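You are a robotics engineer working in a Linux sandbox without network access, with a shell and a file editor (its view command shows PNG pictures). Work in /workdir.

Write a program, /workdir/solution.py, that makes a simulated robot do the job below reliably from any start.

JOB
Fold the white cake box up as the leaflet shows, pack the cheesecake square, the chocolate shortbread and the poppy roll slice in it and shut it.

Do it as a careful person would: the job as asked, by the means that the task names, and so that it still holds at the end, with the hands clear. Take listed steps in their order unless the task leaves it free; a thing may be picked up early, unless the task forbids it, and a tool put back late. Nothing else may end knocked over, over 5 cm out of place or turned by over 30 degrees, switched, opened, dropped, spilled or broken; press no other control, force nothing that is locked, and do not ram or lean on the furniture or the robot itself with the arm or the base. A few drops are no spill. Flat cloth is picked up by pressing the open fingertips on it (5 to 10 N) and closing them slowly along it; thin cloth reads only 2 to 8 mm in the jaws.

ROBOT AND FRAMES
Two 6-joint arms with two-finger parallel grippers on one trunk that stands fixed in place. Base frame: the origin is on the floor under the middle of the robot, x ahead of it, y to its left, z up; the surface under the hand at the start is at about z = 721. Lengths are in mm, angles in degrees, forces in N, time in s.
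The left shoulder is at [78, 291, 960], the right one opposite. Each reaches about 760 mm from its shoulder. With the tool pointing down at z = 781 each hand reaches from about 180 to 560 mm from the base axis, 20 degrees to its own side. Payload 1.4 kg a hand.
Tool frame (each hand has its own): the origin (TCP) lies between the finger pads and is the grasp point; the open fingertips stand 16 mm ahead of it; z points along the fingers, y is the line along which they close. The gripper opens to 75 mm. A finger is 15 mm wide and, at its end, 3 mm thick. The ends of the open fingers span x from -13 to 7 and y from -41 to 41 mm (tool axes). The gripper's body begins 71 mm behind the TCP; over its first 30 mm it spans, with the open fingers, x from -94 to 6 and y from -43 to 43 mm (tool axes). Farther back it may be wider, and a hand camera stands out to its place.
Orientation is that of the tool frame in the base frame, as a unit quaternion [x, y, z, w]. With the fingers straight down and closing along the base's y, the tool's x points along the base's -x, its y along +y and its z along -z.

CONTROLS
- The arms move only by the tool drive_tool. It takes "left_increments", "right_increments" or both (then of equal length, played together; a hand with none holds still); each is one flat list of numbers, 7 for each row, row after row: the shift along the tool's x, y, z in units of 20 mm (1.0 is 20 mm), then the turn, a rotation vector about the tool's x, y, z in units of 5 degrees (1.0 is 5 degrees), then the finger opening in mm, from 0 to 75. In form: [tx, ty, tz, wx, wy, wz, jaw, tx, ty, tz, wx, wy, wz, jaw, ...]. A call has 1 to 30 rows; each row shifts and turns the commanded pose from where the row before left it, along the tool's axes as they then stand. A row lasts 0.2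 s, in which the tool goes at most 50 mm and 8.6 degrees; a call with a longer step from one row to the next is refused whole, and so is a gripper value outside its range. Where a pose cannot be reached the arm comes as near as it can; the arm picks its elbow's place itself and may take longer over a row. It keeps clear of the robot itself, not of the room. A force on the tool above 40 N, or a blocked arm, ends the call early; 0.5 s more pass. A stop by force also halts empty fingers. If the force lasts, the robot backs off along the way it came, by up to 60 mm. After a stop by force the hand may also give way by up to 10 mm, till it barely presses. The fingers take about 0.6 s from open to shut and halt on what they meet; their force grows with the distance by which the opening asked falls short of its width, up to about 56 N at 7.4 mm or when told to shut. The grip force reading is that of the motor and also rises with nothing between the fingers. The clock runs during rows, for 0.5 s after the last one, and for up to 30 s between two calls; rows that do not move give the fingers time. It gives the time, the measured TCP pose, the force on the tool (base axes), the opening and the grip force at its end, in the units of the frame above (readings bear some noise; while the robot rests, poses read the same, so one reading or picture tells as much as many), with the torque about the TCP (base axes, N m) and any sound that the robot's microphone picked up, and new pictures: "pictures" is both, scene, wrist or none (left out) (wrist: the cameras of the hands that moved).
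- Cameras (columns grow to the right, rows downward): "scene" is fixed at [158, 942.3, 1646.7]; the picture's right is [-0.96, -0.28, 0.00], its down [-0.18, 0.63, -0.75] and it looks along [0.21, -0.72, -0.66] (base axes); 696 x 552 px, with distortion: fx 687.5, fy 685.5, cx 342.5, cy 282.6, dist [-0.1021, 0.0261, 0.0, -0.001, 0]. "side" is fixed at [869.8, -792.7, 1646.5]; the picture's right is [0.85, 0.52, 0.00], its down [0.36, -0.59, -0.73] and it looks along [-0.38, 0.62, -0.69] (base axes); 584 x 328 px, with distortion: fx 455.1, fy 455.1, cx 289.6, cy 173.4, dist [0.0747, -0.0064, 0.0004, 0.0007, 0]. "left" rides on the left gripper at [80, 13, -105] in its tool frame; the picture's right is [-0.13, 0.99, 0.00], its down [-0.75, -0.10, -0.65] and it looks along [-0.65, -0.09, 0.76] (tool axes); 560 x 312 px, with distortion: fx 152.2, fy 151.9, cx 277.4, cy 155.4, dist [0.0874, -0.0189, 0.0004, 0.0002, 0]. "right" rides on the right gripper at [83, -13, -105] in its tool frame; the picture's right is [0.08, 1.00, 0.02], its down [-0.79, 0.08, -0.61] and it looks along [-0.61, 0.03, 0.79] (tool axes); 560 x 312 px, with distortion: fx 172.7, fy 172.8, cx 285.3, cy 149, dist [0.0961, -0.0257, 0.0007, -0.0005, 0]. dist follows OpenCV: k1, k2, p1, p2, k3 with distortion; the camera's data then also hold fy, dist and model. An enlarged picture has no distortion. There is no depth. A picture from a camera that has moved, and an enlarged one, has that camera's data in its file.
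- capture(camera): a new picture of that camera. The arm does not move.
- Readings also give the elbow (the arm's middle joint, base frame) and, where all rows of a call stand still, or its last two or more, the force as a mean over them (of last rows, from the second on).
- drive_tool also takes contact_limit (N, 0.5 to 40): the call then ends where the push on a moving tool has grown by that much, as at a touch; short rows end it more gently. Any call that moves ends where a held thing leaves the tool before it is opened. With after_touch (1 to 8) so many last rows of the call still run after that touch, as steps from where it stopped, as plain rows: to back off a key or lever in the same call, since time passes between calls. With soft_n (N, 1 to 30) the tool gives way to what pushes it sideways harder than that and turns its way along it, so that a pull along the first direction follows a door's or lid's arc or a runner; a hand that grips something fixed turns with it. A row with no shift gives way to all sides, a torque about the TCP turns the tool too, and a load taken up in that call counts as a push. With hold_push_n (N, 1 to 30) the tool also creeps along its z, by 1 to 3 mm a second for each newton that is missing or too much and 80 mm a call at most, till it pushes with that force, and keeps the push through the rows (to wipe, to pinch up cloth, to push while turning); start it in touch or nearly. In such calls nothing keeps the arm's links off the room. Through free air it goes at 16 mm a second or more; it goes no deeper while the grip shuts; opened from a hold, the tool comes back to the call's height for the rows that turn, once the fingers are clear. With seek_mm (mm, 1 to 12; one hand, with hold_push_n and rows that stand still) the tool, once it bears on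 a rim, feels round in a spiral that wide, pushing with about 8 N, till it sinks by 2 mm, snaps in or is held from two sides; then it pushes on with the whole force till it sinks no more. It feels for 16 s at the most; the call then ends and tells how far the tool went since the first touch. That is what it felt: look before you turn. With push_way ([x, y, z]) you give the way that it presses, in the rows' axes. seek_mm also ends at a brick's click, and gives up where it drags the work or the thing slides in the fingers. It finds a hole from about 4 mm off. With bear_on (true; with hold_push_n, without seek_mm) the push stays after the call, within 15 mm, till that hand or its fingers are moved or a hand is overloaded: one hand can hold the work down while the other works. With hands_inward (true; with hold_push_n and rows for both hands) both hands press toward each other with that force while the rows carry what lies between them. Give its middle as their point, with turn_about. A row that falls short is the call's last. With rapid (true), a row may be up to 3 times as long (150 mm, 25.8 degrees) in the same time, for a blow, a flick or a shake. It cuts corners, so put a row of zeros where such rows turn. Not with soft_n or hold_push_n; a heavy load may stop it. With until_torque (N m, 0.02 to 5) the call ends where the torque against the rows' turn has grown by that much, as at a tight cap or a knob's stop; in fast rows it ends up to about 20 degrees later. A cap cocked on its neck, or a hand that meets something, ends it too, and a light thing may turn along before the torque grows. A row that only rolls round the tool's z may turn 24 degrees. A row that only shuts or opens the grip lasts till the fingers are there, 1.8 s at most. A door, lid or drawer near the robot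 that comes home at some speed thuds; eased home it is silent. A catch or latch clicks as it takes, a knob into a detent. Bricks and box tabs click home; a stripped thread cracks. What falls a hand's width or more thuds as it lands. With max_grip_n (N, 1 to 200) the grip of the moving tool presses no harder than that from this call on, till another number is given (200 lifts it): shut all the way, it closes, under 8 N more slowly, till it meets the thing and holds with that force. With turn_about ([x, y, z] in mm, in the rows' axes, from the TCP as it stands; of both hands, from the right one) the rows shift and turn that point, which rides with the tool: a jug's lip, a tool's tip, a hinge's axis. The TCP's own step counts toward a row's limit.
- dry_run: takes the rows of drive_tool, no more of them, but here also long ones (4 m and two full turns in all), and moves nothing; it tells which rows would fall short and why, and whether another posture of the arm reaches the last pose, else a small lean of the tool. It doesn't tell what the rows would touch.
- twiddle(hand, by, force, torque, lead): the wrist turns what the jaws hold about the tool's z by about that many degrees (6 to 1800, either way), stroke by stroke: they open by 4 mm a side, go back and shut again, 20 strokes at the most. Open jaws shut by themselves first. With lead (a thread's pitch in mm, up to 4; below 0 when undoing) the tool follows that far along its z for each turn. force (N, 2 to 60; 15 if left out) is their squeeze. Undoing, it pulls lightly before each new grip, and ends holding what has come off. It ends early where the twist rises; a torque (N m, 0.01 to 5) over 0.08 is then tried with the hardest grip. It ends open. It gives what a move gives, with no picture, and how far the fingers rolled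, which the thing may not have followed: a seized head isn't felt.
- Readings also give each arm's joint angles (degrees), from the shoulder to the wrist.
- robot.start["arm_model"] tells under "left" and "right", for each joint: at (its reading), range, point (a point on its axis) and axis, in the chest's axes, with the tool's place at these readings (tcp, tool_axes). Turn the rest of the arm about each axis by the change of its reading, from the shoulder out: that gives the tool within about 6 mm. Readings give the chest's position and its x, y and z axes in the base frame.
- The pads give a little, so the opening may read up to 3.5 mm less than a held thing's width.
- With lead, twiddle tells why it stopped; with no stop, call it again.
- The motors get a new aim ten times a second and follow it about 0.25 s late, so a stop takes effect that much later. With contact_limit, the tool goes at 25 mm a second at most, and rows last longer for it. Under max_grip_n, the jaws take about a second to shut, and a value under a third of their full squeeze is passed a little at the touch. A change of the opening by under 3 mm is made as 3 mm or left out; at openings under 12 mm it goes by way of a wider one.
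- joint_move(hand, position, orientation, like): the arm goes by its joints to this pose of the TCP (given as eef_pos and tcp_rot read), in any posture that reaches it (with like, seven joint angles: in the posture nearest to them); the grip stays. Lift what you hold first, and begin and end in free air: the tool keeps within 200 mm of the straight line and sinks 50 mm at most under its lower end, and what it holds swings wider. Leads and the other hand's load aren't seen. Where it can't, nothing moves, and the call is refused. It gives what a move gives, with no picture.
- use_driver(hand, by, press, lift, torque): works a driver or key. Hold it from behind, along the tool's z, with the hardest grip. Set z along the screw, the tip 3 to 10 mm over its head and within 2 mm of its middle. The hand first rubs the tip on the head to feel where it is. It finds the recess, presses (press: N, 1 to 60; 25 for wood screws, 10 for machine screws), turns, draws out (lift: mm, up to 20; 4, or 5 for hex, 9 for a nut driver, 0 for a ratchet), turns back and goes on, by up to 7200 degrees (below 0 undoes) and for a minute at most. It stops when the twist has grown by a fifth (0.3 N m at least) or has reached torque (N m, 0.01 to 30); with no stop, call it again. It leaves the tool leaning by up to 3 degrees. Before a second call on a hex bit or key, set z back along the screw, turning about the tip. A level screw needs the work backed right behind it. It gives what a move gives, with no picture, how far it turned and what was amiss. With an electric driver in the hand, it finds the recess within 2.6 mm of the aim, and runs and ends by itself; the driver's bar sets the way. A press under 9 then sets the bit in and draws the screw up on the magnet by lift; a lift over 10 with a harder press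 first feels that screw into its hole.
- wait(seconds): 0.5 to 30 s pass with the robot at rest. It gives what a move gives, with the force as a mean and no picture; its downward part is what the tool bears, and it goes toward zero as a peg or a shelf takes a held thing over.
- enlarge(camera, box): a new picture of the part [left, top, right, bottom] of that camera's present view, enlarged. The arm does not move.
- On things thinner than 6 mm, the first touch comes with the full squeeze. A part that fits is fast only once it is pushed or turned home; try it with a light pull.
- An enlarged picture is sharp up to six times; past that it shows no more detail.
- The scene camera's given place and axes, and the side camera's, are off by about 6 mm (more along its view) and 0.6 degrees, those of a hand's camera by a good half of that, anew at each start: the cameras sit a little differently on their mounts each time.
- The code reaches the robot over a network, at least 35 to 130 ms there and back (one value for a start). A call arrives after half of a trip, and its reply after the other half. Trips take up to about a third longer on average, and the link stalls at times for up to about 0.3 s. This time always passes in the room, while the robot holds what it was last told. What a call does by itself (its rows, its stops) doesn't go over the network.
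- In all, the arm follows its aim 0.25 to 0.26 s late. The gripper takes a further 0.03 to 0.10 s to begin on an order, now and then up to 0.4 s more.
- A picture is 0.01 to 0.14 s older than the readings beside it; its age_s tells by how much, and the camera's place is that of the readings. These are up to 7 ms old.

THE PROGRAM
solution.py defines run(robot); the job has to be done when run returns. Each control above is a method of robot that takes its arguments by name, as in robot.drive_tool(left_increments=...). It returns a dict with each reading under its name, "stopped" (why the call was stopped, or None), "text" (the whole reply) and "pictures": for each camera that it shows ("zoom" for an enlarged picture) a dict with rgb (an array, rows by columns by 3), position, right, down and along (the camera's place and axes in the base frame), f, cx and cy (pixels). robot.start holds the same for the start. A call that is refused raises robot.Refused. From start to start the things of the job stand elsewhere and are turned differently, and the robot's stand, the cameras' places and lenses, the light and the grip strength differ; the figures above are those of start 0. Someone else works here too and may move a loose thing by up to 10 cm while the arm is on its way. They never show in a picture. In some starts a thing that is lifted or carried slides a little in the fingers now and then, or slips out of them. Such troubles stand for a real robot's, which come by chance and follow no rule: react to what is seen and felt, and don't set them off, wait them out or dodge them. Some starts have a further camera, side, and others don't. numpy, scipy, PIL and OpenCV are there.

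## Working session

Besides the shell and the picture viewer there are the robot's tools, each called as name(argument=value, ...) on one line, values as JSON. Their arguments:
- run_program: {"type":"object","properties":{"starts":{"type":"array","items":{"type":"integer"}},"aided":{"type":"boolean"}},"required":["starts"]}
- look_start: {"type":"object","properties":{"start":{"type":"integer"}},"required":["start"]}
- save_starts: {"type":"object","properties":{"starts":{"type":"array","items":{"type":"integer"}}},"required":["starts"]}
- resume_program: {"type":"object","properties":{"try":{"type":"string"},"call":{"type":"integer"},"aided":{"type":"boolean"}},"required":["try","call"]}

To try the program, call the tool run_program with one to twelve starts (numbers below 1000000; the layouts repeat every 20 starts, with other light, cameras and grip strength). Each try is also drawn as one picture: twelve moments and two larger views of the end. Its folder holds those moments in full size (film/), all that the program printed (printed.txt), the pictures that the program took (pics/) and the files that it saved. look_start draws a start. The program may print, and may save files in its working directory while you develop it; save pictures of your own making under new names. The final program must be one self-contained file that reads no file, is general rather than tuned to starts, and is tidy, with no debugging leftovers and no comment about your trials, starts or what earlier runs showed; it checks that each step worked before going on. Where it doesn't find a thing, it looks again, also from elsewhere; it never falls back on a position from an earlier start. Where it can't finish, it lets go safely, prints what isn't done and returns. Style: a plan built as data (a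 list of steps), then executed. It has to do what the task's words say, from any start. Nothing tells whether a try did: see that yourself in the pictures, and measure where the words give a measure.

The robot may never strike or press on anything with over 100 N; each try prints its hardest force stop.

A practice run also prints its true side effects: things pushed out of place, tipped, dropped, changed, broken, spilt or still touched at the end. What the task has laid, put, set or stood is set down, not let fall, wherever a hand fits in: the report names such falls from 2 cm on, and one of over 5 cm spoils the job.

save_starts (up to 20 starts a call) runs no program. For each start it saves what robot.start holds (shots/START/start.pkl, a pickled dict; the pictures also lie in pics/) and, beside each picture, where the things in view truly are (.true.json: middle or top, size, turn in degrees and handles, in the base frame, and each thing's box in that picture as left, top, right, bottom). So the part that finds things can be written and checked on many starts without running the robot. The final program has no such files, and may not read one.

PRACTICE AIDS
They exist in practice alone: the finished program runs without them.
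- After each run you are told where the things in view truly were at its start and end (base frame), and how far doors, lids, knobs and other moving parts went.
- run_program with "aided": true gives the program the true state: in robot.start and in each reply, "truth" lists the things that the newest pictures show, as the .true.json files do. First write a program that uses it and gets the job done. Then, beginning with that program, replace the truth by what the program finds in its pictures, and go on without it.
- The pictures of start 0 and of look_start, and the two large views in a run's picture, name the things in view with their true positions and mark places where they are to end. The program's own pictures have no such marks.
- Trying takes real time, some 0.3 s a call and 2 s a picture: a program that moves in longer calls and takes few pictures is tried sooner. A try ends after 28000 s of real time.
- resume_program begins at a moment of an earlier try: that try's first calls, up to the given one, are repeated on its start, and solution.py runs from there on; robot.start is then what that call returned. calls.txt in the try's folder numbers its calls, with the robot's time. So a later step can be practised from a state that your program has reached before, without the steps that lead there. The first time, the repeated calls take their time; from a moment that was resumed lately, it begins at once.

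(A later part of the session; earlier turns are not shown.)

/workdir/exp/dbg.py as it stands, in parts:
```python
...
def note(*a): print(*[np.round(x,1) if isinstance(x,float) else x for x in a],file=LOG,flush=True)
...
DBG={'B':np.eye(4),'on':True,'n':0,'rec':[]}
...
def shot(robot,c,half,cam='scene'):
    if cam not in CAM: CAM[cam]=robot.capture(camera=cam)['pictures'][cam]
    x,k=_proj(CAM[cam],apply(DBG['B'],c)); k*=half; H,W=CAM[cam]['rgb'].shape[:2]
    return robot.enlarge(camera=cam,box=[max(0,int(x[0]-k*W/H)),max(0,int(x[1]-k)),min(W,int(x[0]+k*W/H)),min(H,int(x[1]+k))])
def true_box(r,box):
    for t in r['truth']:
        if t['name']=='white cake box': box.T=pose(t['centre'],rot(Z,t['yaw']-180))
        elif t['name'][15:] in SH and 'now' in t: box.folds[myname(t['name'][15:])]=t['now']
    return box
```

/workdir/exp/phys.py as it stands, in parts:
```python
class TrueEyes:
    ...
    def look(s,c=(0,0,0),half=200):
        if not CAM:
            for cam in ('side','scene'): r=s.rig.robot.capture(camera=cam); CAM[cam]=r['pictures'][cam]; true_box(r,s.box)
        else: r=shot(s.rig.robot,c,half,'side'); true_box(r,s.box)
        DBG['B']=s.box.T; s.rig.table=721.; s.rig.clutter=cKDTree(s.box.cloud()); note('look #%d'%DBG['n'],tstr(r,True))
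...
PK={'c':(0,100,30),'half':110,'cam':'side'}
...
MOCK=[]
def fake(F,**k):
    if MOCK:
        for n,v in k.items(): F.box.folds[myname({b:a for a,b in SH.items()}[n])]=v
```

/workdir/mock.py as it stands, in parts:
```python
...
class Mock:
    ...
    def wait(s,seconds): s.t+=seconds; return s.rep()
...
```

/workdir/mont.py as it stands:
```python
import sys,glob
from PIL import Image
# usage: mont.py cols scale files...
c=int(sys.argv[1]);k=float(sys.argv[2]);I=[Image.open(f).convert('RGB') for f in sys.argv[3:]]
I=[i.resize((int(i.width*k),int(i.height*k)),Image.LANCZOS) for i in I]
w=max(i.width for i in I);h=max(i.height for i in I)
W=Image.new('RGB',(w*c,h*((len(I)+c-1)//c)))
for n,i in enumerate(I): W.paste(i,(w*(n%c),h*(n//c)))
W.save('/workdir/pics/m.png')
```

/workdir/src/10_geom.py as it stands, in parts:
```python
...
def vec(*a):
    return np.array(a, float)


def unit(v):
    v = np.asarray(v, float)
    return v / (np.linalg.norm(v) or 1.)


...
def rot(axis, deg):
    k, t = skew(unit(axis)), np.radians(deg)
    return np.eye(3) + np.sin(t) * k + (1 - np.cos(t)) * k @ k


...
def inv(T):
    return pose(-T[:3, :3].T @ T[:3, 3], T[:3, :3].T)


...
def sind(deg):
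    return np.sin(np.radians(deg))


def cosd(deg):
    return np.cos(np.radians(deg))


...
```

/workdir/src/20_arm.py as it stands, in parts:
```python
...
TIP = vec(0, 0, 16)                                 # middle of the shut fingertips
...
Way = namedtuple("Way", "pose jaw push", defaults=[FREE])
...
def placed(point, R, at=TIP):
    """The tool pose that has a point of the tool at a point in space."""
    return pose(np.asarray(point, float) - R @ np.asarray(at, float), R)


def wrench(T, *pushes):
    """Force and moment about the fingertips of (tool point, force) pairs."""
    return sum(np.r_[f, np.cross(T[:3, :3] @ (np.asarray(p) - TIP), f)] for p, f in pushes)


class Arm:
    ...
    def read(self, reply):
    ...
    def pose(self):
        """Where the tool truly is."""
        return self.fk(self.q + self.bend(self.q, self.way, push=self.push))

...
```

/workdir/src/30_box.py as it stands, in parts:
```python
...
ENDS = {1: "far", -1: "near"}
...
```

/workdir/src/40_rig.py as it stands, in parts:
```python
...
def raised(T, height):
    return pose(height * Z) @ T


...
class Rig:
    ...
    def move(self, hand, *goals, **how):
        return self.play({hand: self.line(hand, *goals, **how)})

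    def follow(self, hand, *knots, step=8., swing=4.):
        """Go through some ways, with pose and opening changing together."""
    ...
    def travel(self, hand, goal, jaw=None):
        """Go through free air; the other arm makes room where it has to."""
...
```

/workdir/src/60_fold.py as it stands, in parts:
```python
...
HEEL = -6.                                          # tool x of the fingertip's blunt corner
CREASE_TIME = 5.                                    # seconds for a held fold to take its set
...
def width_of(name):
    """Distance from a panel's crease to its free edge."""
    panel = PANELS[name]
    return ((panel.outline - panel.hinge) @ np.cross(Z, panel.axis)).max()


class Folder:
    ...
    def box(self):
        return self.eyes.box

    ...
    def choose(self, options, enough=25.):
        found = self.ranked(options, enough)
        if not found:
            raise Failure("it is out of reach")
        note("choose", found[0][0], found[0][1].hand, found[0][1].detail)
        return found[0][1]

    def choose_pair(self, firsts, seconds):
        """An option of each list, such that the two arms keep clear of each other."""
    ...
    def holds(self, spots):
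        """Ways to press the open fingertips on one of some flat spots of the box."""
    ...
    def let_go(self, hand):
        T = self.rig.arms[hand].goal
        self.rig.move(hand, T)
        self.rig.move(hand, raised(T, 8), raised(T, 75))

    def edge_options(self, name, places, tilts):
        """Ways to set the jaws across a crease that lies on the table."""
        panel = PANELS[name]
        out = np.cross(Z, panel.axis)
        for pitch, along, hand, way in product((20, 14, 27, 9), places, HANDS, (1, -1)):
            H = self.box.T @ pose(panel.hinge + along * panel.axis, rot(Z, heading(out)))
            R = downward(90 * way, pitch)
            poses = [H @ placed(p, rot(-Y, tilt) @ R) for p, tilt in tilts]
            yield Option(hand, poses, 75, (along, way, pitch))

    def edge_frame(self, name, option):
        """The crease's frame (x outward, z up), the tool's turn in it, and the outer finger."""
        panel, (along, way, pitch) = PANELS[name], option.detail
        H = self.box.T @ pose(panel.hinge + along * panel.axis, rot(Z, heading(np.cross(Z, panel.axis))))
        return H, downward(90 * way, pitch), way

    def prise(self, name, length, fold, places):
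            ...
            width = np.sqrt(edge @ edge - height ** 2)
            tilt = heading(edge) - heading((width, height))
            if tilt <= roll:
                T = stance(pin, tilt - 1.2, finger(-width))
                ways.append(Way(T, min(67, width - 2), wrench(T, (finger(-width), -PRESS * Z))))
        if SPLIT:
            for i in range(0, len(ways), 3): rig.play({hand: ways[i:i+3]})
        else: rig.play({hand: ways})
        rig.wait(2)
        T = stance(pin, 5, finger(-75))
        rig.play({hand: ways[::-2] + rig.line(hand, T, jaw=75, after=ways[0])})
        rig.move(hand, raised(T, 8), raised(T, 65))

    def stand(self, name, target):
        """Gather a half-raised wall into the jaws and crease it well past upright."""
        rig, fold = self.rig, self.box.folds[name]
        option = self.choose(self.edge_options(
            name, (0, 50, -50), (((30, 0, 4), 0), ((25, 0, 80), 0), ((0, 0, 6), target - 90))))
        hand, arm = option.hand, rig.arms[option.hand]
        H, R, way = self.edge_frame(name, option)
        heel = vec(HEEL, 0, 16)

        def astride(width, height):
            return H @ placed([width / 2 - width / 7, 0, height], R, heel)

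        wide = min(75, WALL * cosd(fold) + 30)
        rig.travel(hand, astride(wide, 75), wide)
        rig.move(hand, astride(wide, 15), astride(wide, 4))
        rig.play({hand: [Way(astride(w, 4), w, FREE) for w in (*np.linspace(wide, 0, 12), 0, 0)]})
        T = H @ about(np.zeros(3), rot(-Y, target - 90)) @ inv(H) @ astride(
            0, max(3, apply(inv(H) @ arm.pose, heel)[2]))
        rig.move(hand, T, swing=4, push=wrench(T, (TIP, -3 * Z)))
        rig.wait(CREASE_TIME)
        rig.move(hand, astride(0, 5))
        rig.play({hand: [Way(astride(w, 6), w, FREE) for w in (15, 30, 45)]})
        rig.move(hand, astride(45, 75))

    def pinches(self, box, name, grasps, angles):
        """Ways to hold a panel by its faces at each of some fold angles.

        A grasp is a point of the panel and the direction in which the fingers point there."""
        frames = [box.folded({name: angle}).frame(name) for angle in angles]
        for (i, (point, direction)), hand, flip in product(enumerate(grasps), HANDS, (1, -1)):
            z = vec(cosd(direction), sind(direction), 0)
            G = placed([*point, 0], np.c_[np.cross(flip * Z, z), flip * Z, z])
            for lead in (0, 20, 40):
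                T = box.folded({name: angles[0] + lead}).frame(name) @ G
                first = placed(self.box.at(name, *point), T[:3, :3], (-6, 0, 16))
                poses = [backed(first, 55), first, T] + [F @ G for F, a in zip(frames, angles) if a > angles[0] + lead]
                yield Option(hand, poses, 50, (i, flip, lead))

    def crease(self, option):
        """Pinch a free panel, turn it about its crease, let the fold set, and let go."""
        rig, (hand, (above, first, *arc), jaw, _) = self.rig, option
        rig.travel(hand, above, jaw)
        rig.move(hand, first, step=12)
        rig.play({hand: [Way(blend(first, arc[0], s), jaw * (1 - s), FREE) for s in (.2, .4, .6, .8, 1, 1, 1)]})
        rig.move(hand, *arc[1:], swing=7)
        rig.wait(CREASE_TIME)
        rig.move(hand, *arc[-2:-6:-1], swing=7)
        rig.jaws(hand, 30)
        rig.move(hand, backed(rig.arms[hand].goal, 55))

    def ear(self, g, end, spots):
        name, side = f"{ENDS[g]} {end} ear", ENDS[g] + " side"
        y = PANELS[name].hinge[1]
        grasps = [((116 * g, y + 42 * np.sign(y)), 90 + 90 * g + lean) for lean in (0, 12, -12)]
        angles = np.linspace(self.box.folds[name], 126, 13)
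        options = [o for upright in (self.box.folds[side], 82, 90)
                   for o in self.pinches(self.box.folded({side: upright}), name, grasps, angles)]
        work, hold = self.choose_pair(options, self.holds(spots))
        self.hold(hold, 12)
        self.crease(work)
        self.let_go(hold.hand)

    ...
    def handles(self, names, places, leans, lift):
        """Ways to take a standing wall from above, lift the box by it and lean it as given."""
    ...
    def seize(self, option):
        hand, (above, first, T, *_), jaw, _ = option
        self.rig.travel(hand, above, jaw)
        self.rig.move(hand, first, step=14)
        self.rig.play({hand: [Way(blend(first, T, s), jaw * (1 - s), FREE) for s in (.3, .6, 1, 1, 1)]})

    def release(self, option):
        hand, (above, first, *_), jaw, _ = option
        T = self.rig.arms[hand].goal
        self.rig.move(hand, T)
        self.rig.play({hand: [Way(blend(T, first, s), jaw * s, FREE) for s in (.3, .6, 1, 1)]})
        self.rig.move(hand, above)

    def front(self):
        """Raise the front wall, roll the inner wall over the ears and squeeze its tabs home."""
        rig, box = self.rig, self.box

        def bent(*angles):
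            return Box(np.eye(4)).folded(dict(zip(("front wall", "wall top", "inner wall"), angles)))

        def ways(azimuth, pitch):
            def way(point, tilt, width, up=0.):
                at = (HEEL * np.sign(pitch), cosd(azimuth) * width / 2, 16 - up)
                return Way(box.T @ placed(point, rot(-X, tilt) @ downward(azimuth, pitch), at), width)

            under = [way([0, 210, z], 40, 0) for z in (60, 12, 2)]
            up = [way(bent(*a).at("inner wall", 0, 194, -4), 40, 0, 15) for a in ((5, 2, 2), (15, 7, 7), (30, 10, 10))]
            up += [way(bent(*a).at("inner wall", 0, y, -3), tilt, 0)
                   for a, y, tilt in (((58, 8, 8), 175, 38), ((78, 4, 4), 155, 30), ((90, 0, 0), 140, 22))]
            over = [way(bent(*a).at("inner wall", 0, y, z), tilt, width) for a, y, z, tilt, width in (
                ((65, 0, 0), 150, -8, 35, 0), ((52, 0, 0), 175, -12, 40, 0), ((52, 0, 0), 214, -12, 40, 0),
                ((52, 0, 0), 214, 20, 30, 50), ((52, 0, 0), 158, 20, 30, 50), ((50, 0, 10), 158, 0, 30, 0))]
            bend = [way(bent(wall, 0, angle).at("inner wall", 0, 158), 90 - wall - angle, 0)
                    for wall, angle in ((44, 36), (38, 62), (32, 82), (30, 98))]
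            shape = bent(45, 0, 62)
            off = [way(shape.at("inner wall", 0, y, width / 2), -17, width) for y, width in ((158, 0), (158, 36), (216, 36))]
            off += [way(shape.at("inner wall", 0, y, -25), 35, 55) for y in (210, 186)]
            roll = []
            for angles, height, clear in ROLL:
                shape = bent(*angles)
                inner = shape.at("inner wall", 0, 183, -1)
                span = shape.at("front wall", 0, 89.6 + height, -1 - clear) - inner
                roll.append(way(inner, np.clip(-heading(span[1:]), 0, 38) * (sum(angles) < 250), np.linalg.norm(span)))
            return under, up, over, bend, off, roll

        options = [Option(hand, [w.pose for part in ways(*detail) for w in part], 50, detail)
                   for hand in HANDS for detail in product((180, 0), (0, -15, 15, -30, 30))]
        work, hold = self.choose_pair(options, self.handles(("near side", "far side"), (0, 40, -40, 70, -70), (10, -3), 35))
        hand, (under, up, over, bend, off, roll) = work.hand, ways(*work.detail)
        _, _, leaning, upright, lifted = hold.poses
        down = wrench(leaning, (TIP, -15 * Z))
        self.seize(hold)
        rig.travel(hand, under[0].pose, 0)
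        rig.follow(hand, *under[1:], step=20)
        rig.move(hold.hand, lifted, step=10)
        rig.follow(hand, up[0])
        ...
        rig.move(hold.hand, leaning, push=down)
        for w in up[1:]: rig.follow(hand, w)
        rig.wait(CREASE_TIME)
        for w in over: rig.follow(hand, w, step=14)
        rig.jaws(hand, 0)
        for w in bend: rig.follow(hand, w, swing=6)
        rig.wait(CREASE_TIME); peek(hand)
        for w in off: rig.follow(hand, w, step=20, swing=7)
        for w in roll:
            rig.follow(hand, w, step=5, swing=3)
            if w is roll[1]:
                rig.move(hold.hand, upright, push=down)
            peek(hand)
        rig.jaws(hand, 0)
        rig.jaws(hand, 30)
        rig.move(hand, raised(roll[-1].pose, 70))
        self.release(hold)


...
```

resume_program(try="runs/026_start12", call=144, aided=true)

```text
start 12: the program ran to its end; ended at 357 s after 59 calls; force stops 0; side effects: cake box inner is still touched; picture: runs/029_start12/film.png
truly, at the start (base frame, mm): white cake box middle [369.0, 17.0, 722.0], turned 175.0 degrees; cheesecake square middle [599.0, 23.0, 734.0], turned -178.0 degrees; white cake box inside top [369.0, 16.0, 723.0], turned 175.0 degrees; chocolate shortbread middle [590.0, 114.0, 732.0], turned -84.0 degrees; poppy roll slice middle [575.0, -102.0, 732.0], turned -52.0 degrees; white cake box front wall middle [379.0, 132.0, 722.0], turned to -0.0 degrees (shut 90.0, open 0.0); white cake box wall top middle [381.0, 161.0, 722.0], turned to -0.0 degrees (shut 90.0, open 0.0); white cake box lid middle [350.0, -210.0, 722.0], turned to 0.0 degrees (shut 90.0, open 0.0); white cake box inner wall middle [384.0, 188.0, 722.0], turned to -0.0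 degrees (shut 90.0, open 0.0); white cake box back wall middle [359.0, -98.0, 722.0], turned to -0.0 degrees (shut 90.0, open 0.0); white cake box right front ear middle [268.0, 142.0, 722.0], turned to -0.0 degrees (shut 90.0, open 0.0); white cake box left lid wing middle [452.0, -222.0, 722.0], turned to 0.0 degrees (shut 90.0, open 0.0); white cake box right lid wing middle [247.0, -205.0, 722.0], turned to 0.0 degrees (shut 90.0, open 0.0); white cake box left front ear middle [490.0, 124.0, 722.0], turned to -0.0 degrees (shut 90.0, open 0.0); white cake box left back ear middle [471.0, -107.0, 722.0], turned to 0.0 degrees (shut 90.0, open 0.0); white cake box right back ear middle [248.0, -88.0, 722.0], turned to 0.0 degrees (shut 90.0, open 0.0)
truly, at the end (base frame, mm): white cake box middle [405.0, 84.0, 722.0], turned 172.0 degrees; cheesecake square middle [599.0, 23.0, 734.0], turned -178.0 degrees; white cake box inside top [405.0, 83.0, 723.0], turned 172.0 degrees; chocolate shortbread middle [590.0, 114.0, 732.0], turned -84.0 degrees; poppy roll slice middle [575.0, -102.0, 732.0], turned -52.0 degrees; white cake box inner wall middle [420.0, 190.0, 791.0], turned to 62.4 degrees (shut 90.0, open 0.0); white cake box wall top middle [422.0, 202.0, 767.0], turned to 1.7 degrees (shut 90.0, open 0.0); white cake box right back ear middle [296.0, -16.0, 746.0], turned to 0.5 degrees (shut 90.0, open 0.0); white cake box front wall middle [420.0, 187.0, 744.0], turned to 56.9 degrees (shut 90.0, open 0.0); white cake box right front ear middle [352.0, 187.0, 755.0], turned to 77.0 degrees (shut 90.0, open 0.0); white cake box left front ear middle [483.0, 167.0, 754.0], turned to 77.8 degrees (shut 90.0, open 0.0); white cake box right side middle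 [312.0, 98.0, 746.0], turned to 72.0 degrees (shut 90.0, open 0.0); white cake box back wall middle [388.0, -30.0, 722.0], turned to -0.0 degrees (shut 90.0, open 0.0); white cake box left side middle [497.0, 71.0, 747.0], turned to 73.4 degrees (shut 90.0, open 0.0); white cake box right lid wing middle [269.0, -130.0, 722.0], turned to 0.3 degrees (shut 90.0, open 0.0); white cake box lid middle [372.0, -141.0, 722.0], turned to -0.0 degrees (shut 90.0, open 0.0)
truly, parts that move: white cake box front wall turns from 90 (shut) to 0 (open) degrees: -0 at the start, -0 to 90.7 on the way, 56.9 at the end; white cake box wall top turns from 90 (shut) to 0 (open) degrees: -0 at the start, -0 to 14.9 on the way, 1.7 at the end; white cake box lid turns from 90 (shut) to 0 (open) degrees: 0 at the start, -0.2 to 0 on the way, -0 at the end; white cake box inner wall turns from 90 (shut) to 0 (open) degrees: -0 at the start, -0 to 103.2 on the way, 62.4 at the end; white cake box back wall turns from 90 (shut) to 0 (open) degrees: -0 at the start, -0.9 to 0.3 on the way, -0 at the end; white cake box right front ear turns from 90 (shut) to 0 (open) degrees: -0 at the start, -0 to 90.3 on the way, 77 at the end; white cake box left lid wing turns from 90 (shut) to 0 (open) degrees: 0 at the start, 0 to 0 on the way, 0 at the end; white cake box right lid wing turns from 90 (shut) to 0 (open) degrees: 0 at the start, 0 to 0.4 on the way, 0.3 at the end
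```

```bash
cd /workdir && ./lg 36;  python3 mont.py 3 .8 $(ls $(./last)/pics/*.png | tail -9)
```

```text
  #14 l[11 188 21] e[1 8 -4] w0.0 g40 box[402,86,722]y-8t0 iw=6 beN=0 wt=7 fw=11  
  #15 l[12 172 50] e[3 8 -4] w0.0 g41 box[402,85,722]y-8t0 iw=11 wt=12 fw=24  
  #16 l[8 137 73] e[2 6 -4] w0.0 g40 iw=7 wt=8 fw=53 feF=74 feN=80 sF=71  
  #17 l[7 113 63] e[1 8 -2] w0.0 g41 iw=3 wt=4 fw=70 feF=81 feN=85 sF=68  
  #18 l[7 99 54] e[2 6 2] w0.0 g40 iw=2 wt=2 fw=83 feF=87 feN=88  
  #20 l[5 123 53] e[-1 -0 1] w0.0 g41 fw=62 feF=78 feN=83  
  #21 l[4 150 62] e[-2 -2 0] w0.0 g41 fw=48 feF=72 feN=78  
  #22 l[3 175 90] e[-2 -2 -2] w0.0 g40 iw=1 wt=1 fw=44 feN=77  
  #23 l[5 173 98] e[-1 0 -2] w49.7  
  #24 l[7 140 57] e[1 2 1] w49.7  
  #25 l[7 137 56] e[1 4 1] w1.1 g53 iw=7 wt=7 fw=46 feN=78  
  #26 l[7 137 56] e[1 4 1] w1.1 g53  
  #27 l[7 135 56] e[1 2 3] w1.1 g53 iw=23 wt=15 fw=42 sN=80 feN=76  
  #28 l[6 132 51] e[0 0 3] w1.1 g53 box[402,85,723]y-8t1 iw=50 fw=34 feN=73  
  #29 l[6 132 45] e[-0 -0 3] w1.1 g53 iw=72 wt=13 fw=28 sN=81  
  #30 l[7 129 40] e[1 -2 1] w1.1 g53 box[403,85,723]y-8t1 iw=91 wt=12 fw=25  
  #33 l[7 128 52] e[1 2 -1] w1.1 g53 iw=68 wt=4 fw=36 sN=80 feN=74  
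  #34 l[7 128 52] e[1 2 -1] w36.1 box[403,85,722]y-8t0 iw=52 wt=1 fw=38 sN=79  
  #35 l[4 112 104] e[-2 3 -5] w36.1  
  #36 l[6 157 93] e[-0 -1 -1] w56.1  
  #37 l[6 165 70] e[-0 -0 -1] w56.1  
  #38 l[6 106 59] e[0 3 -0] w53.0 wt=4 iw=70 fw=68 feF=80 feN=84  
  #40 l[6 79 54] e[1 -2 4] w43.3 wt=5 iw=73 fw=86 feF=108 feN=89 sF=70  
  #41 r[-89 -70 19] e[-4 0 1] w1.1 g53 feN=90 sN=92  
  #43 l[7 74 56] e[1 2 13] w40.3 wt=9 iw=70 fw=91 feF=117 sF=72  
  #45 l[7 73 55] e[2 -2 26] w33.7 g12 iw=75 wt=6 fw=90 feF=118 sF=73  
  #47 l[10 77 56] e[4 -4 34] w21.6 g10 box[404,84,722]y-8t0 wt=11 iw=72 fw=91 feF=120 sF=75  
  #49 l[11 76 57] e[5 -8 38] w13.2 iw=71 wt=13 sF=76  
  #51 l[12 76 57] e[6 -11 40] w7.5 g5 iw=73 wt=12 feF=121  
  #53 l[13 74 56] e[7 -13 39] w0.0 g41 iw=79 wt=11 feF=124 sF=80  
  #54 l[13 77 52] e[7 -10 35] w29.7 iw=103 wt=13 fw=71 feF=96 sF=91  
  #55 l[4 84 84] e[-2 -3 -3] w29.9 iw=64 wt=1 fw=57 feF=78 sF=74  
  #56 r[-87 -73 18] e[-2 -3 -0] w1.1 g53 box[404,85,722]y-8t0 wt=2  
  #57 r[-93 -73 15] e[-1 -3 -2] w44.0 box[405,84,722]y-8t0 iw=62 sN=72 feN=77 sF=73  
  #58 r[-101 -72 71] e[2 -2 -0] w44.0  
look #59 box[405,84,722]y-8t0 iw=62 wt=2 fw=57 feN=77 feF=78 sN=72 sF=73 
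```

View /workdir/pics/m.png

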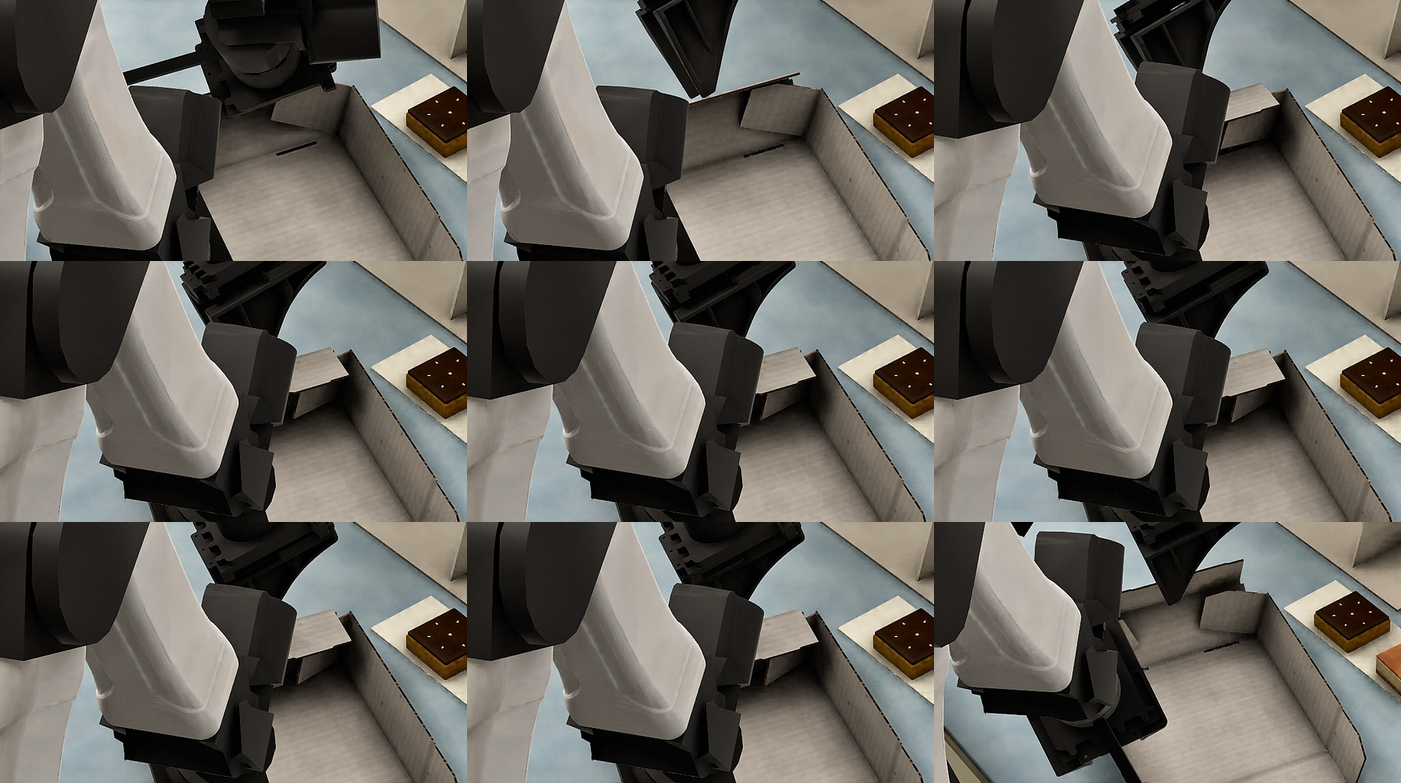

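```bash
cd /workdir
cat > exp/f3.py <<'E'
def body(robot,rig,eyes,F):
    fake(F,sF=72)
    name='far side'
    opts=list(F.edge_options(name,(0,50,-50),(((30,0,40),0),((25,0,80),0),((-40,0,20),0))))
    work,hold=F.choose_pair(opts,F.holds([(-40,-60),(0,-115)]))
    H,R,way=F.edge_frame(name,work); hand=work.hand
    F.hold(hold,15)
    P=lambda a,r=42:H@placed([r*cosd(a)+3*sind(a),0,r*sind(a)-1*cosd(a)],R,(HEEL,0,16))
    rig.travel(hand,raised(P(55),50),0); rig.move(hand,P(55))
    rig.follow(hand,*[Way(P(a),0) for a in range(70,126,6)])
    for f in (5,10,15,20,25,30):
        a=true_box(shot(robot,(86,0,20),100,'side'),F.box).folds[name]
        T=P(a+4); rig.move(hand,T,push=wrench(T,(TIP,-f*unit(Z+.4*H[:3,0]))))
        note(f,rig.reply[hand+'_ft_force'])
    rig.wait(5); eyes.look((86,0,20),100)
    rig.follow(hand,*[Way(P(a),0) for a in range(120,50,-10)]); rig.move(hand,raised(P(55),50)); eyes.look((86,0,20),100)
    F.let_go(hold.hand)
E
./mk f3; python3 mock.py && grep pair log.txt | cut -c1-200
```

```text
calls 28 sim 34 cpu 0
pair 25.0 [('left', (-50, -1, 27)), ('right', ((-40, -60), 220, -30))]
```

resume_program(try="runs/026_start12", call=66, aided=true)

```text
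start 12: the program ran to its end; ended at 148 s after 29 calls; force stops 0; side effects: none; picture: runs/030_start12/film.png
truly, at the start (base frame, mm): white cake box middle [369.0, 17.0, 722.0], turned 175.0 degrees; cheesecake square middle [599.0, 23.0, 734.0], turned -178.0 degrees; white cake box inside top [369.0, 16.0, 723.0], turned 175.0 degrees; chocolate shortbread middle [590.0, 114.0, 732.0], turned -84.0 degrees; poppy roll slice middle [575.0, -102.0, 732.0], turned -52.0 degrees; white cake box front wall middle [379.0, 132.0, 722.0], turned to -0.0 degrees (shut 90.0, open 0.0); white cake box wall top middle [381.0, 161.0, 722.0], turned to -0.0 degrees (shut 90.0, open 0.0); white cake box lid middle [350.0, -210.0, 722.0], turned to 0.0 degrees (shut 90.0, open 0.0); white cake box inner wall middle [384.0, 188.0, 722.0], turned to -0.0 degrees (shut 90.0, open 0.0); white cake box back wall middle [359.0, -98.0, 722.0], turned to -0.0 degrees (shut 90.0, open 0.0); white cake box right front ear middle [268.0, 142.0, 722.0], turned to -0.0 degrees (shut 90.0, open 0.0); white cake box left lid wing middle [452.0, -222.0, 722.0], turned to 0.0 degrees (shut 90.0, open 0.0); white cake box right lid wing middle [247.0, -205.0, 722.0], turned to 0.0 degrees (shut 90.0, open 0.0); white cake box left front ear middle [490.0, 124.0, 722.0], turned to -0.0 degrees (shut 90.0, open 0.0); white cake box left back ear middle [471.0, -107.0, 722.0], turned to 0.0 degrees (shut 90.0, open 0.0); white cake box right back ear middle [248.0, -88.0, 722.0], turned to 0.0 degrees (shut 90.0, open 0.0)
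truly, at the end (base frame, mm): white cake box middle [364.0, 106.0, 722.0], turned 178.0 degrees; cheesecake square middle [599.0, 23.0, 734.0], turned -178.0 degrees; white cake box inside top [364.0, 105.0, 723.0], turned 178.0 degrees; chocolate shortbread middle [590.0, 114.0, 732.0], turned -84.0 degrees; poppy roll slice middle [575.0, -102.0, 732.0], turned -52.0 degrees; white cake box left side middle [449.0, 103.0, 748.0], turned to 91.9 degrees (shut 90.0, open 0.0); white cake box left front ear middle [460.0, 218.0, 748.0], turned to -14.6 degrees (shut 90.0, open 0.0); white cake box back wall middle [359.0, -9.0, 722.0], turned to -0.0 degrees (shut 90.0, open 0.0); white cake box right back ear middle [248.0, -4.0, 722.0], turned to 0.1 degrees (shut 90.0, open 0.0); white cake box right side middle [252.0, 110.0, 722.0], turned to 0.1 degrees (shut 90.0, open 0.0); white cake box left back ear middle [456.0, -10.0, 748.0], turned to -25.4 degrees (shut 90.0, open 0.0); white cake box front wall middle [368.0, 222.0, 722.0], turned to 0.0 degrees (shut 90.0, open 0.0); white cake box wall top middle [369.0, 250.0, 722.0], turned to -0.0 degrees (shut 90.0, open 0.0); white cake box lid middle [355.0, -121.0, 722.0], turned to 0.0 degrees (shut 90.0, open 0.0); white cake box inner wall middle [370.0, 278.0, 722.0], turned to -0.0 degrees (shut 90.0, open 0.0); white cake box right lid wing middle [252.0, -121.0, 722.0], turned to 0.0 degrees (shut 90.0, open 0.0)
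truly, parts that move: white cake box front wall turns from 90 (shut) to 0 (open) degrees: -0 at the start, -0 to 0.1 on the way, 0 at the end; white cake box wall top turns from 90 (shut) to 0 (open) degrees: -0 at the start, -0 to -0 on the way, -0 at the end; white cake box lid turns from 90 (shut) to 0 (open) degrees: 0 at the start, 0 to 0 on the way, 0 at the end; white cake box inner wall turns from 90 (shut) to 0 (open) degrees: -0 at the start, -0 to -0 on the way, -0 at the end; white cake box back wall turns from 90 (shut) to 0 (open) degrees: -0 at the start, -0 to -0 on the way, -0 at the end; white cake box right front ear turns from 90 (shut) to 0 (open) degrees: -0 at the start, -0 to -0 on the way, 0 at the end; white cake box left lid wing turns from 90 (shut) to 0 (open) degrees: 0 at the start, 0 to 0 on the way, 0 at the end; white cake box right lid wing turns from 90 (shut) to 0 (open) degrees: 0 at the start, 0 to 0 on the way, 0 at the end
```

```bash
cd /workdir && ./lg 36
```

```text
look #4 box[364,106,722]y-2t0 sF=73 
pair 25.0 [('left', (-50, -1, 27)), ('right', ((-40, -60), 240, -30))]
  #5 r[-33 -54 81] e[4 2 2] w49.9  
  #6 r[-37 -55 3] e[1 1 2] w49.9  
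  #7 r[-38 -52 4] e[-1 3 0] w49.7  
  #8 l[112 45 87] e[-0 1 0] w0.0 g41  
  #9 l[113 44 38] e[1 -0 1] w0.0 g41  
  #10 l[73 46 39] e[8 1 1] w0.0 g41 sF=111  
  #12 l[61 48 31] e[-10 3 -10] w0.0 g40 sF=134  
5 [-1.7, -0.5, 3.4]
  #14 l[58 50 26] e[1 5 -6] w0.0 g41 sF=146 feF=-14 beF=-14  
10 [7.1, -1.5, 5.5]
  #16 l[53 50 20] e[2 5 -5] w0.0 g41 feF=-31 sF=153 beF=-33  
15 [8.3, -0.9, 15.5]
  #18 l[53 49 19] e[5 5 -1] w0.0 g41 feF=-30 sF=154 beF=-44  
20 [10.0, 1.1, 23.1]
  #20 l[52 49 18] e[4 5 -2] w0.0 g41 beF=-46  
25 [10.8, -0.3, 26.0]
  #22 l[52 50 17] e[4 5 -2] w0.0 g41 beF=-47  
30 [13.5, -1.9, 31.3]
look #24 box[363,106,722]y-2t0 feF=-30 sF=155 beF=-48 
  #25 l[109 43 39] e[-2 -2 0] w0.0 g41 sF=92 feF=-15 beF=-25  
  #26 l[113 43 81] e[-1 -1 -5] w0.0 g41  
look #27 box[363,106,722]y-2t0 sF=92 feF=-15 beF=-25 
  #28 r[-38 -54 4] e[-1 2 0] w49.9 box[364,106,722]y-2t0  
  #29 r[-39 -56 74] e[-3 -0 -4] w49.9  
```

```bash
cd /workdir
python3 - <<'E'
s=open('src/60_fold.py').read()
s=s.replace("def edge_options(self, name, places, tilts):","def edge_options(self, name, places, tilts, pitches=(20, 14, 27, 9)):").replace("product((20, 14, 27, 9), places","product(pitches, places")
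s=s.replace('''    def pinches(self''','''    def overfold(self, name, force):
        """Lean a standing wall in by its top and press it over, so that it springs back to upright."""
        rig, fold, reach = self.rig, self.box.folds[name], width_of(name) - 13
        option = self.choose(self.edge_options(
            name, (0, 50, -50), (((12, 0, 38), 0), ((12, 0, 80), 0), ((-25, 0, 30), 40), ((-38, 0, 14), 40)),
            (0, 12, -12, 24, -24)))
        hand = option.hand
        H, R, way = self.edge_frame(name, option)

        def on(angle, width, push=0., outer=True):
            at = vec(HEEL * np.sign(option.detail[2]), outer * way * width / 2, 16)
            T = H @ placed([reach * cosd(angle), 0, reach * sind(angle)], rot(-Y, np.clip(angle - 90, 0, 40)) @ R, at)
            return Way(T, width, wrench(T, (at, -push * Z)))

        first = on(fold, 40, outer=False)
        rig.travel(hand, raised(first.pose, 40), 40)
        rig.move(hand, first.pose, step=12)
        rig.follow(hand, on(fold + 8, 0), on(fold + 8, 0), on(90, 0), on(110, 0, 1), on(130, 0, 4), swing=6)
        rig.follow(hand, on(134, 14, 6), on(134, 14, 6))
        rig.follow(hand, on(142, 14, force), on(150, 14, force), step=3)
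        rig.wait(CREASE_TIME)
        last = on(88, 36, outer=False)
        rig.follow(hand, on(130, 14, 2), on(110, 14), last, swing=7)
        rig.move(hand, raised(last.pose, 40))

    def pinches(self''')
s=s.replace("self.box.folds[name], 126, 13)","self.box.folds[name], 144, 15)").replace("*arc[-2:-6:-1]","*arc[-2:-7:-1]")
s=s.replace('''        rig.wait(CREASE_TIME)
        rig.move(hand, astride(0, 5))''','''        rig.wait(2)
        rig.move(hand, astride(0, 5))''')
s=s.replace("for upright in (self.box.folds[side], 82, 90)","for upright in (min(self.box.folds[side], 84), 78, 70)")
open('src/60_fold.py','w').write(s)
E
cat > exp/f3.py <<'E'
def body(robot,rig,eyes,F):
    fake(F,sF=72,sN=72)
    if MOCK: F.box.T=pose([401,83,722],rot(Z,-9))
    for g in (1,-1):
        F.overfold(ENDS[g]+' side',11); fake(F,**{'s'+'.FN'[g]:88}); eyes.look()
    for g in (1,-1):
        F.ear(g,'front',[(0,-60),(0,-115),(0,-180)]); fake(F,**{'fe'+'.FN'[g]:85}); eyes.look((0,100,0),130); DBG['on']=False
E
./mk f3; python3 mock.py && grep "pair\|choose" log.txt | cut -c1-200
```

```text
calls 50 sim 115 cpu 1
choose 25.0 left (-50, -1, 24)
choose 12.6 right (-50, 1, -24)
pair 20.6 [('left', (1, -1, 40)), ('right', ((0, -180), 140, -15))]
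pair 25.0 [('left', (1, -1, 20)), ('right', ((0, -60), 300, -45))]
```

resume_program(try="runs/026_start12", call=115, aided=true)

```text
start 12: the program ran to its end; ended at 320 s after 50 calls; force stops 0; side effects: none; picture: runs/031_start12/film.png
truly, at the start (base frame, mm): white cake box middle [369.0, 17.0, 722.0], turned 175.0 degrees; cheesecake square middle [599.0, 23.0, 734.0], turned -178.0 degrees; white cake box inside top [369.0, 16.0, 723.0], turned 175.0 degrees; chocolate shortbread middle [590.0, 114.0, 732.0], turned -84.0 degrees; poppy roll slice middle [575.0, -102.0, 732.0], turned -52.0 degrees; white cake box front wall middle [379.0, 132.0, 722.0], turned to -0.0 degrees (shut 90.0, open 0.0); white cake box wall top middle [381.0, 161.0, 722.0], turned to -0.0 degrees (shut 90.0, open 0.0); white cake box lid middle [350.0, -210.0, 722.0], turned to 0.0 degrees (shut 90.0, open 0.0); white cake box inner wall middle [384.0, 188.0, 722.0], turned to -0.0 degrees (shut 90.0, open 0.0); white cake box back wall middle [359.0, -98.0, 722.0], turned to -0.0 degrees (shut 90.0, open 0.0); white cake box right front ear middle [268.0, 142.0, 722.0], turned to -0.0 degrees (shut 90.0, open 0.0); white cake box left lid wing middle [452.0, -222.0, 722.0], turned to 0.0 degrees (shut 90.0, open 0.0); white cake box right lid wing middle [247.0, -205.0, 722.0], turned to 0.0 degrees (shut 90.0, open 0.0); white cake box left front ear middle [490.0, 124.0, 722.0], turned to -0.0 degrees (shut 90.0, open 0.0); white cake box left back ear middle [471.0, -107.0, 722.0], turned to 0.0 degrees (shut 90.0, open 0.0); white cake box right back ear middle [248.0, -88.0, 722.0], turned to 0.0 degrees (shut 90.0, open 0.0)
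truly, at the end (base frame, mm): white cake box middle [414.0, 74.0, 722.0], turned 167.0 degrees; cheesecake square middle [599.0, 23.0, 734.0], turned -178.0 degrees; white cake box inside top [414.0, 73.0, 723.0], turned 167.0 degrees; chocolate shortbread middle [590.0, 114.0, 732.0], turned -84.0 degrees; poppy roll slice middle [575.0, -102.0, 732.0], turned -52.0 degrees; white cake box right front ear middle [373.0, 176.0, 753.0], turned to 83.5 degrees (shut 90.0, open 0.0); white cake box back wall middle [388.0, -39.0, 722.0], turned to -0.0 degrees (shut 90.0, open 0.0); white cake box right side middle [325.0, 95.0, 747.0], turned to 78.4 degrees (shut 90.0, open 0.0); white cake box left back ear middle [480.0, -59.0, 747.0], turned to -10.3 degrees (shut 90.0, open 0.0); white cake box left side middle [501.0, 54.0, 748.0], turned to 83.3 degrees (shut 90.0, open 0.0); white cake box right back ear middle [297.0, -17.0, 746.0], turned to -5.5 degrees (shut 90.0, open 0.0); white cake box front wall middle [440.0, 187.0, 722.0], turned to 0.0 degrees (shut 90.0, open 0.0); white cake box wall top middle [447.0, 214.0, 722.0], turned to 0.0 degrees (shut 90.0, open 0.0); white cake box inner wall middle [453.0, 242.0, 722.0], turned to -0.0 degrees (shut 90.0, open 0.0); white cake box left front ear middle [493.0, 148.0, 751.0], turned to 84.0 degrees (shut 90.0, open 0.0); white cake box lid middle [362.0, -148.0, 722.0], turned to 0.0 degrees (shut 90.0, open 0.0)
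truly, parts that move: white cake box front wall turns from 90 (shut) to 0 (open) degrees: -0 at the start, -0.2 to 0.2 on the way, 0 at the end; white cake box wall top turns from 90 (shut) to 0 (open) degrees: -0 at the start, -0 to -0 on the way, 0 at the end; white cake box lid turns from 90 (shut) to 0 (open) degrees: 0 at the start, 0 to 0 on the way, 0 at the end; white cake box inner wall turns from 90 (shut) to 0 (open) degrees: -0 at the start, -0 to -0 on the way, -0 at the end; white cake box back wall turns from 90 (shut) to 0 (open) degrees: -0 at the start, -0 to 1.1 on the way, -0 at the end; white cake box right front ear turns from 90 (shut) to 0 (open) degrees: -0 at the start, -18.6 to 143.5 on the way, 83.5 at the end; white cake box left lid wing turns from 90 (shut) to 0 (open) degrees: 0 at the start, 0 to 0.2 on the way, 0.2 at the end; white cake box right lid wing turns from 90 (shut) to 0 (open) degrees: 0 at the start, 0 to 0.3 on the way, 0.3 at the end
```

```bash
cd /workdir && ./lg 46
```

```text
look #4 box[401,83,722]y-9t0 sN=72 beN=-1 sF=73 
choose 25.0 left (-50, -1, 24)
  #5 l[98 46 82] e[1 1 2] w39.6  
  #6 l[98 46 43] e[0 1 3] w39.6  
  #7 l[61 43 32] e[1 -1 0] w1.1 g53 box[404,81,722]y-9t0 sF=130 sN=71  
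  #8 l[50 46 21] e[-2 1 -4] w14.1 g2 box[403,82,722]y-8t0 sF=142 feF=-3 beF=-3  
  #9 l[49 46 18] e[4 2 2] w14.3 g4 sF=147 feF=-10 beF=-10  
  #11 l[87 43 44] e[-0 -2 2] w35.6 box[393,82,722]y-7t0 sF=89 beF=-11  
  #12 l[86 43 77] e[-2 -2 -5] w35.6  
look #13 box[393,82,722]y-7t0 sF=89 feF=-10 beF=-11 sN=71 beN=-1 
choose 13.4 left (0, 1, 24)
  #14 l[-100 -5 79] e[-1 0 -1] w39.6  
  #15 l[-100 -5 40] e[-2 0 0] w39.6  
  #16 l[-61 -9 32] e[-2 -3 -0] w1.1 g53 box[392,77,722]y-8t0 sN=129 beF=-10  
  #17 l[-55 -6 19] e[-3 -1 -6] w14.3 g2 box[393,77,722]y-8t0 sN=140 feN=-2 beN=-2  
  #18 l[-53 -6 16] e[-7 -1 -1] w14.5 g3 sN=146 feN=-8 beN=-8  
  #20 l[-87 -5 40] e[0 0 -1] w35.9 box[412,72,722]y-12t0 sN=83 feN=-5 beN=-6  
  #21 l[-90 -5 82] e[-2 0 0] w35.9 box[411,72,722]y-12t0 sN=82  
look #22 box[411,72,722]y-12t0 sN=82 beN=-6 feN=-5 sF=89 beF=-10 feF=-10 
pair 8.6 [('left', (1, -1, 40)), ('right', ((0, -115), 220, -45))]
  #23 r[3 -114 80] e[0 -1 0] w49.9  
  #24 r[3 -115 3] e[-1 -2 -0] w49.9  
  #25 r[0 -111 3] e[-3 1 -2] w49.9 box[410,71,722]y-12t0  
  #26 l[90 140 86] e[-1 -3 3] w49.7 box[409,71,722]y-12t0  
  #27 l[90 135 33] e[-0 1 4] w49.7  
  #28 l[71 125 27] e[3 1 -5] w1.1 g53 box[415,73,722]y-14t1 feF=31 sF=84  
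  #29 l[66 55 27] e[1 1 -6] w1.1 g53 box[414,74,722]y-13t1 feF=144  
  #31 l[49 88 31] e[2 -0 -3] w1.1 g53 box[414,74,723]y-13t1 bw=1 feF=90 sF=83  
  #32 l[49 88 30] e[2 -0 -4] w30.1 box[414,74,722]y-13t0 bw=0 feF=84  
  #33 l[39 89 85] e[-2 0 -4] w30.1  
  #34 r[1 -112 5] e[-2 -0 -0] w49.9 box[415,74,722]y-13t0  
  #35 r[1 -114 79] e[-2 -1 -1] w49.9  
look #36 box[415,74,722]y-13t0 feF=84 beN=-6 beF=-10 sF=83 feN=-5 sN=82 
pair 25.0 [('left', (1, -1, 20)), ('right', ((0, -60), 300, -45))]
look #50 box[414,74,722]y-13t0 feN=84 sN=78 beF=-10 sF=83 beN=-6 feF=84 
```

```bash
cd /workdir
python3 - <<'E'
s=open('src/60_fold.py').read()
s=s.replace("rig.follow(hand, on(130, 14, 2), on(110, 14), last, swing=7)","rig.follow(hand, on(136, 14, 6), on(130, 0, 4), on(130, 0, 4), on(110, 0, 1), on(92, 0), last, swing=7)").replace("last = on(88, 36","last = on(90, 36")
s=s.replace("self.box.folds[name], 144, 15)","self.box.folds[name], 152, 16)").replace("(min(self.box.folds[side], 84), 78, 70)","(88,)")
s=s.replace('''    def front(self):''','''    def carry(self, target, names):
        """Move the box along the table by one of its standing walls."""
        shift = target @ inv(self.box.T)
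        option = self.choose([o._replace(poses=[*o.poses, *(shift @ T for T in o.poses)]) for name in names
                              for o in self.handles([name], (0, 50, -50), [90 - self.box.folds[name]], 3)], 15)
        self.seize(option)
        self.rig.move(option.hand, option.poses[3], option.poses[7], option.poses[6], step=10, swing=2)
        self.release(option._replace(poses=option.poses[4:]))

    def front(self):''')
a=s.index("            up += [way(bent"); b=s.index("            roll = []")
s=s[:a]+'''            up += [way(bent(*a).at("inner wall", 0, 182, -3), 40, width) for a, width in (((56, 8, 8), 30), ((80, 7, 7), 56))]
'''+s[b:]
s=s.replace("under, up, over, bend, off, roll","under, up, roll")
a=s.index("        rig.wait(CREASE_TIME)\n        for w in over"); b=s.index("        for w in roll:")
s=s[:a]+"        rig.move(hold.hand, upright, push=down)\n"+s[b:]
s=s.replace('''            if w is roll[1]:
                rig.move(hold.hand, upright, push=down)
''','').replace("(10, -3), 35","(3, -2), 35")
s=s[:s.index("ROLL =")]+'''ROLL = (((90, 40, 13), 44, 4), ((90, 75, 13), 34, 4), ((90, 92, 28), 24, 3), ((90, 92, 55), 20, 2),
        ((90, 92, 74), 19, 0), ((90, 90, 90), 18, 0))


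'''
open('src/60_fold.py','w').write(s)
E
cat > exp/f3.py <<'E'
def body(robot,rig,eyes,F):
    fake(F,sF=72,sN=72); T=pose([370,135,722],rot(Z,-5)); DBG['on']=False
    F.carry(T,['far side','near side']); eyes.look()
    if MOCK: F.box.T=T
    for g in (1,-1):
        F.overfold(ENDS[g]+' side',12); fake(F,**{'s'+'.FN'[g]:88}); eyes.look()
    for g in (1,-1):
        F.ear(g,'front',[(0,-60),(0,-115),(0,-180)]); fake(F,**{'fe'+'.FN'[g]:85}); eyes.look((0,100,0),130)
    DBG['on']=True; PK['cam']='hand'
    F.front(); eyes.look((0,100,0),130)
E
./mk f3; python3 mock.py && grep "pair\|choose" log.txt | cut -c1-200
```

```text
calls 92 sim 166 cpu 2
choose 15.0 right ('near side', -15, 0, 1)
choose 25.0 left (0, 1, 0)
choose 20.7 left (0, 1, 24)
pair 25.0 [('left', (0, -1, 0)), ('right', ((0, -115), 260, -45))]
pair 25.0 [('left', (0, -1, 0)), ('right', ((0, -115), 260, -45))]
pair 25.0 [('left', (180, -15)), ('right', ('near side', -30, -70, 1))]
```

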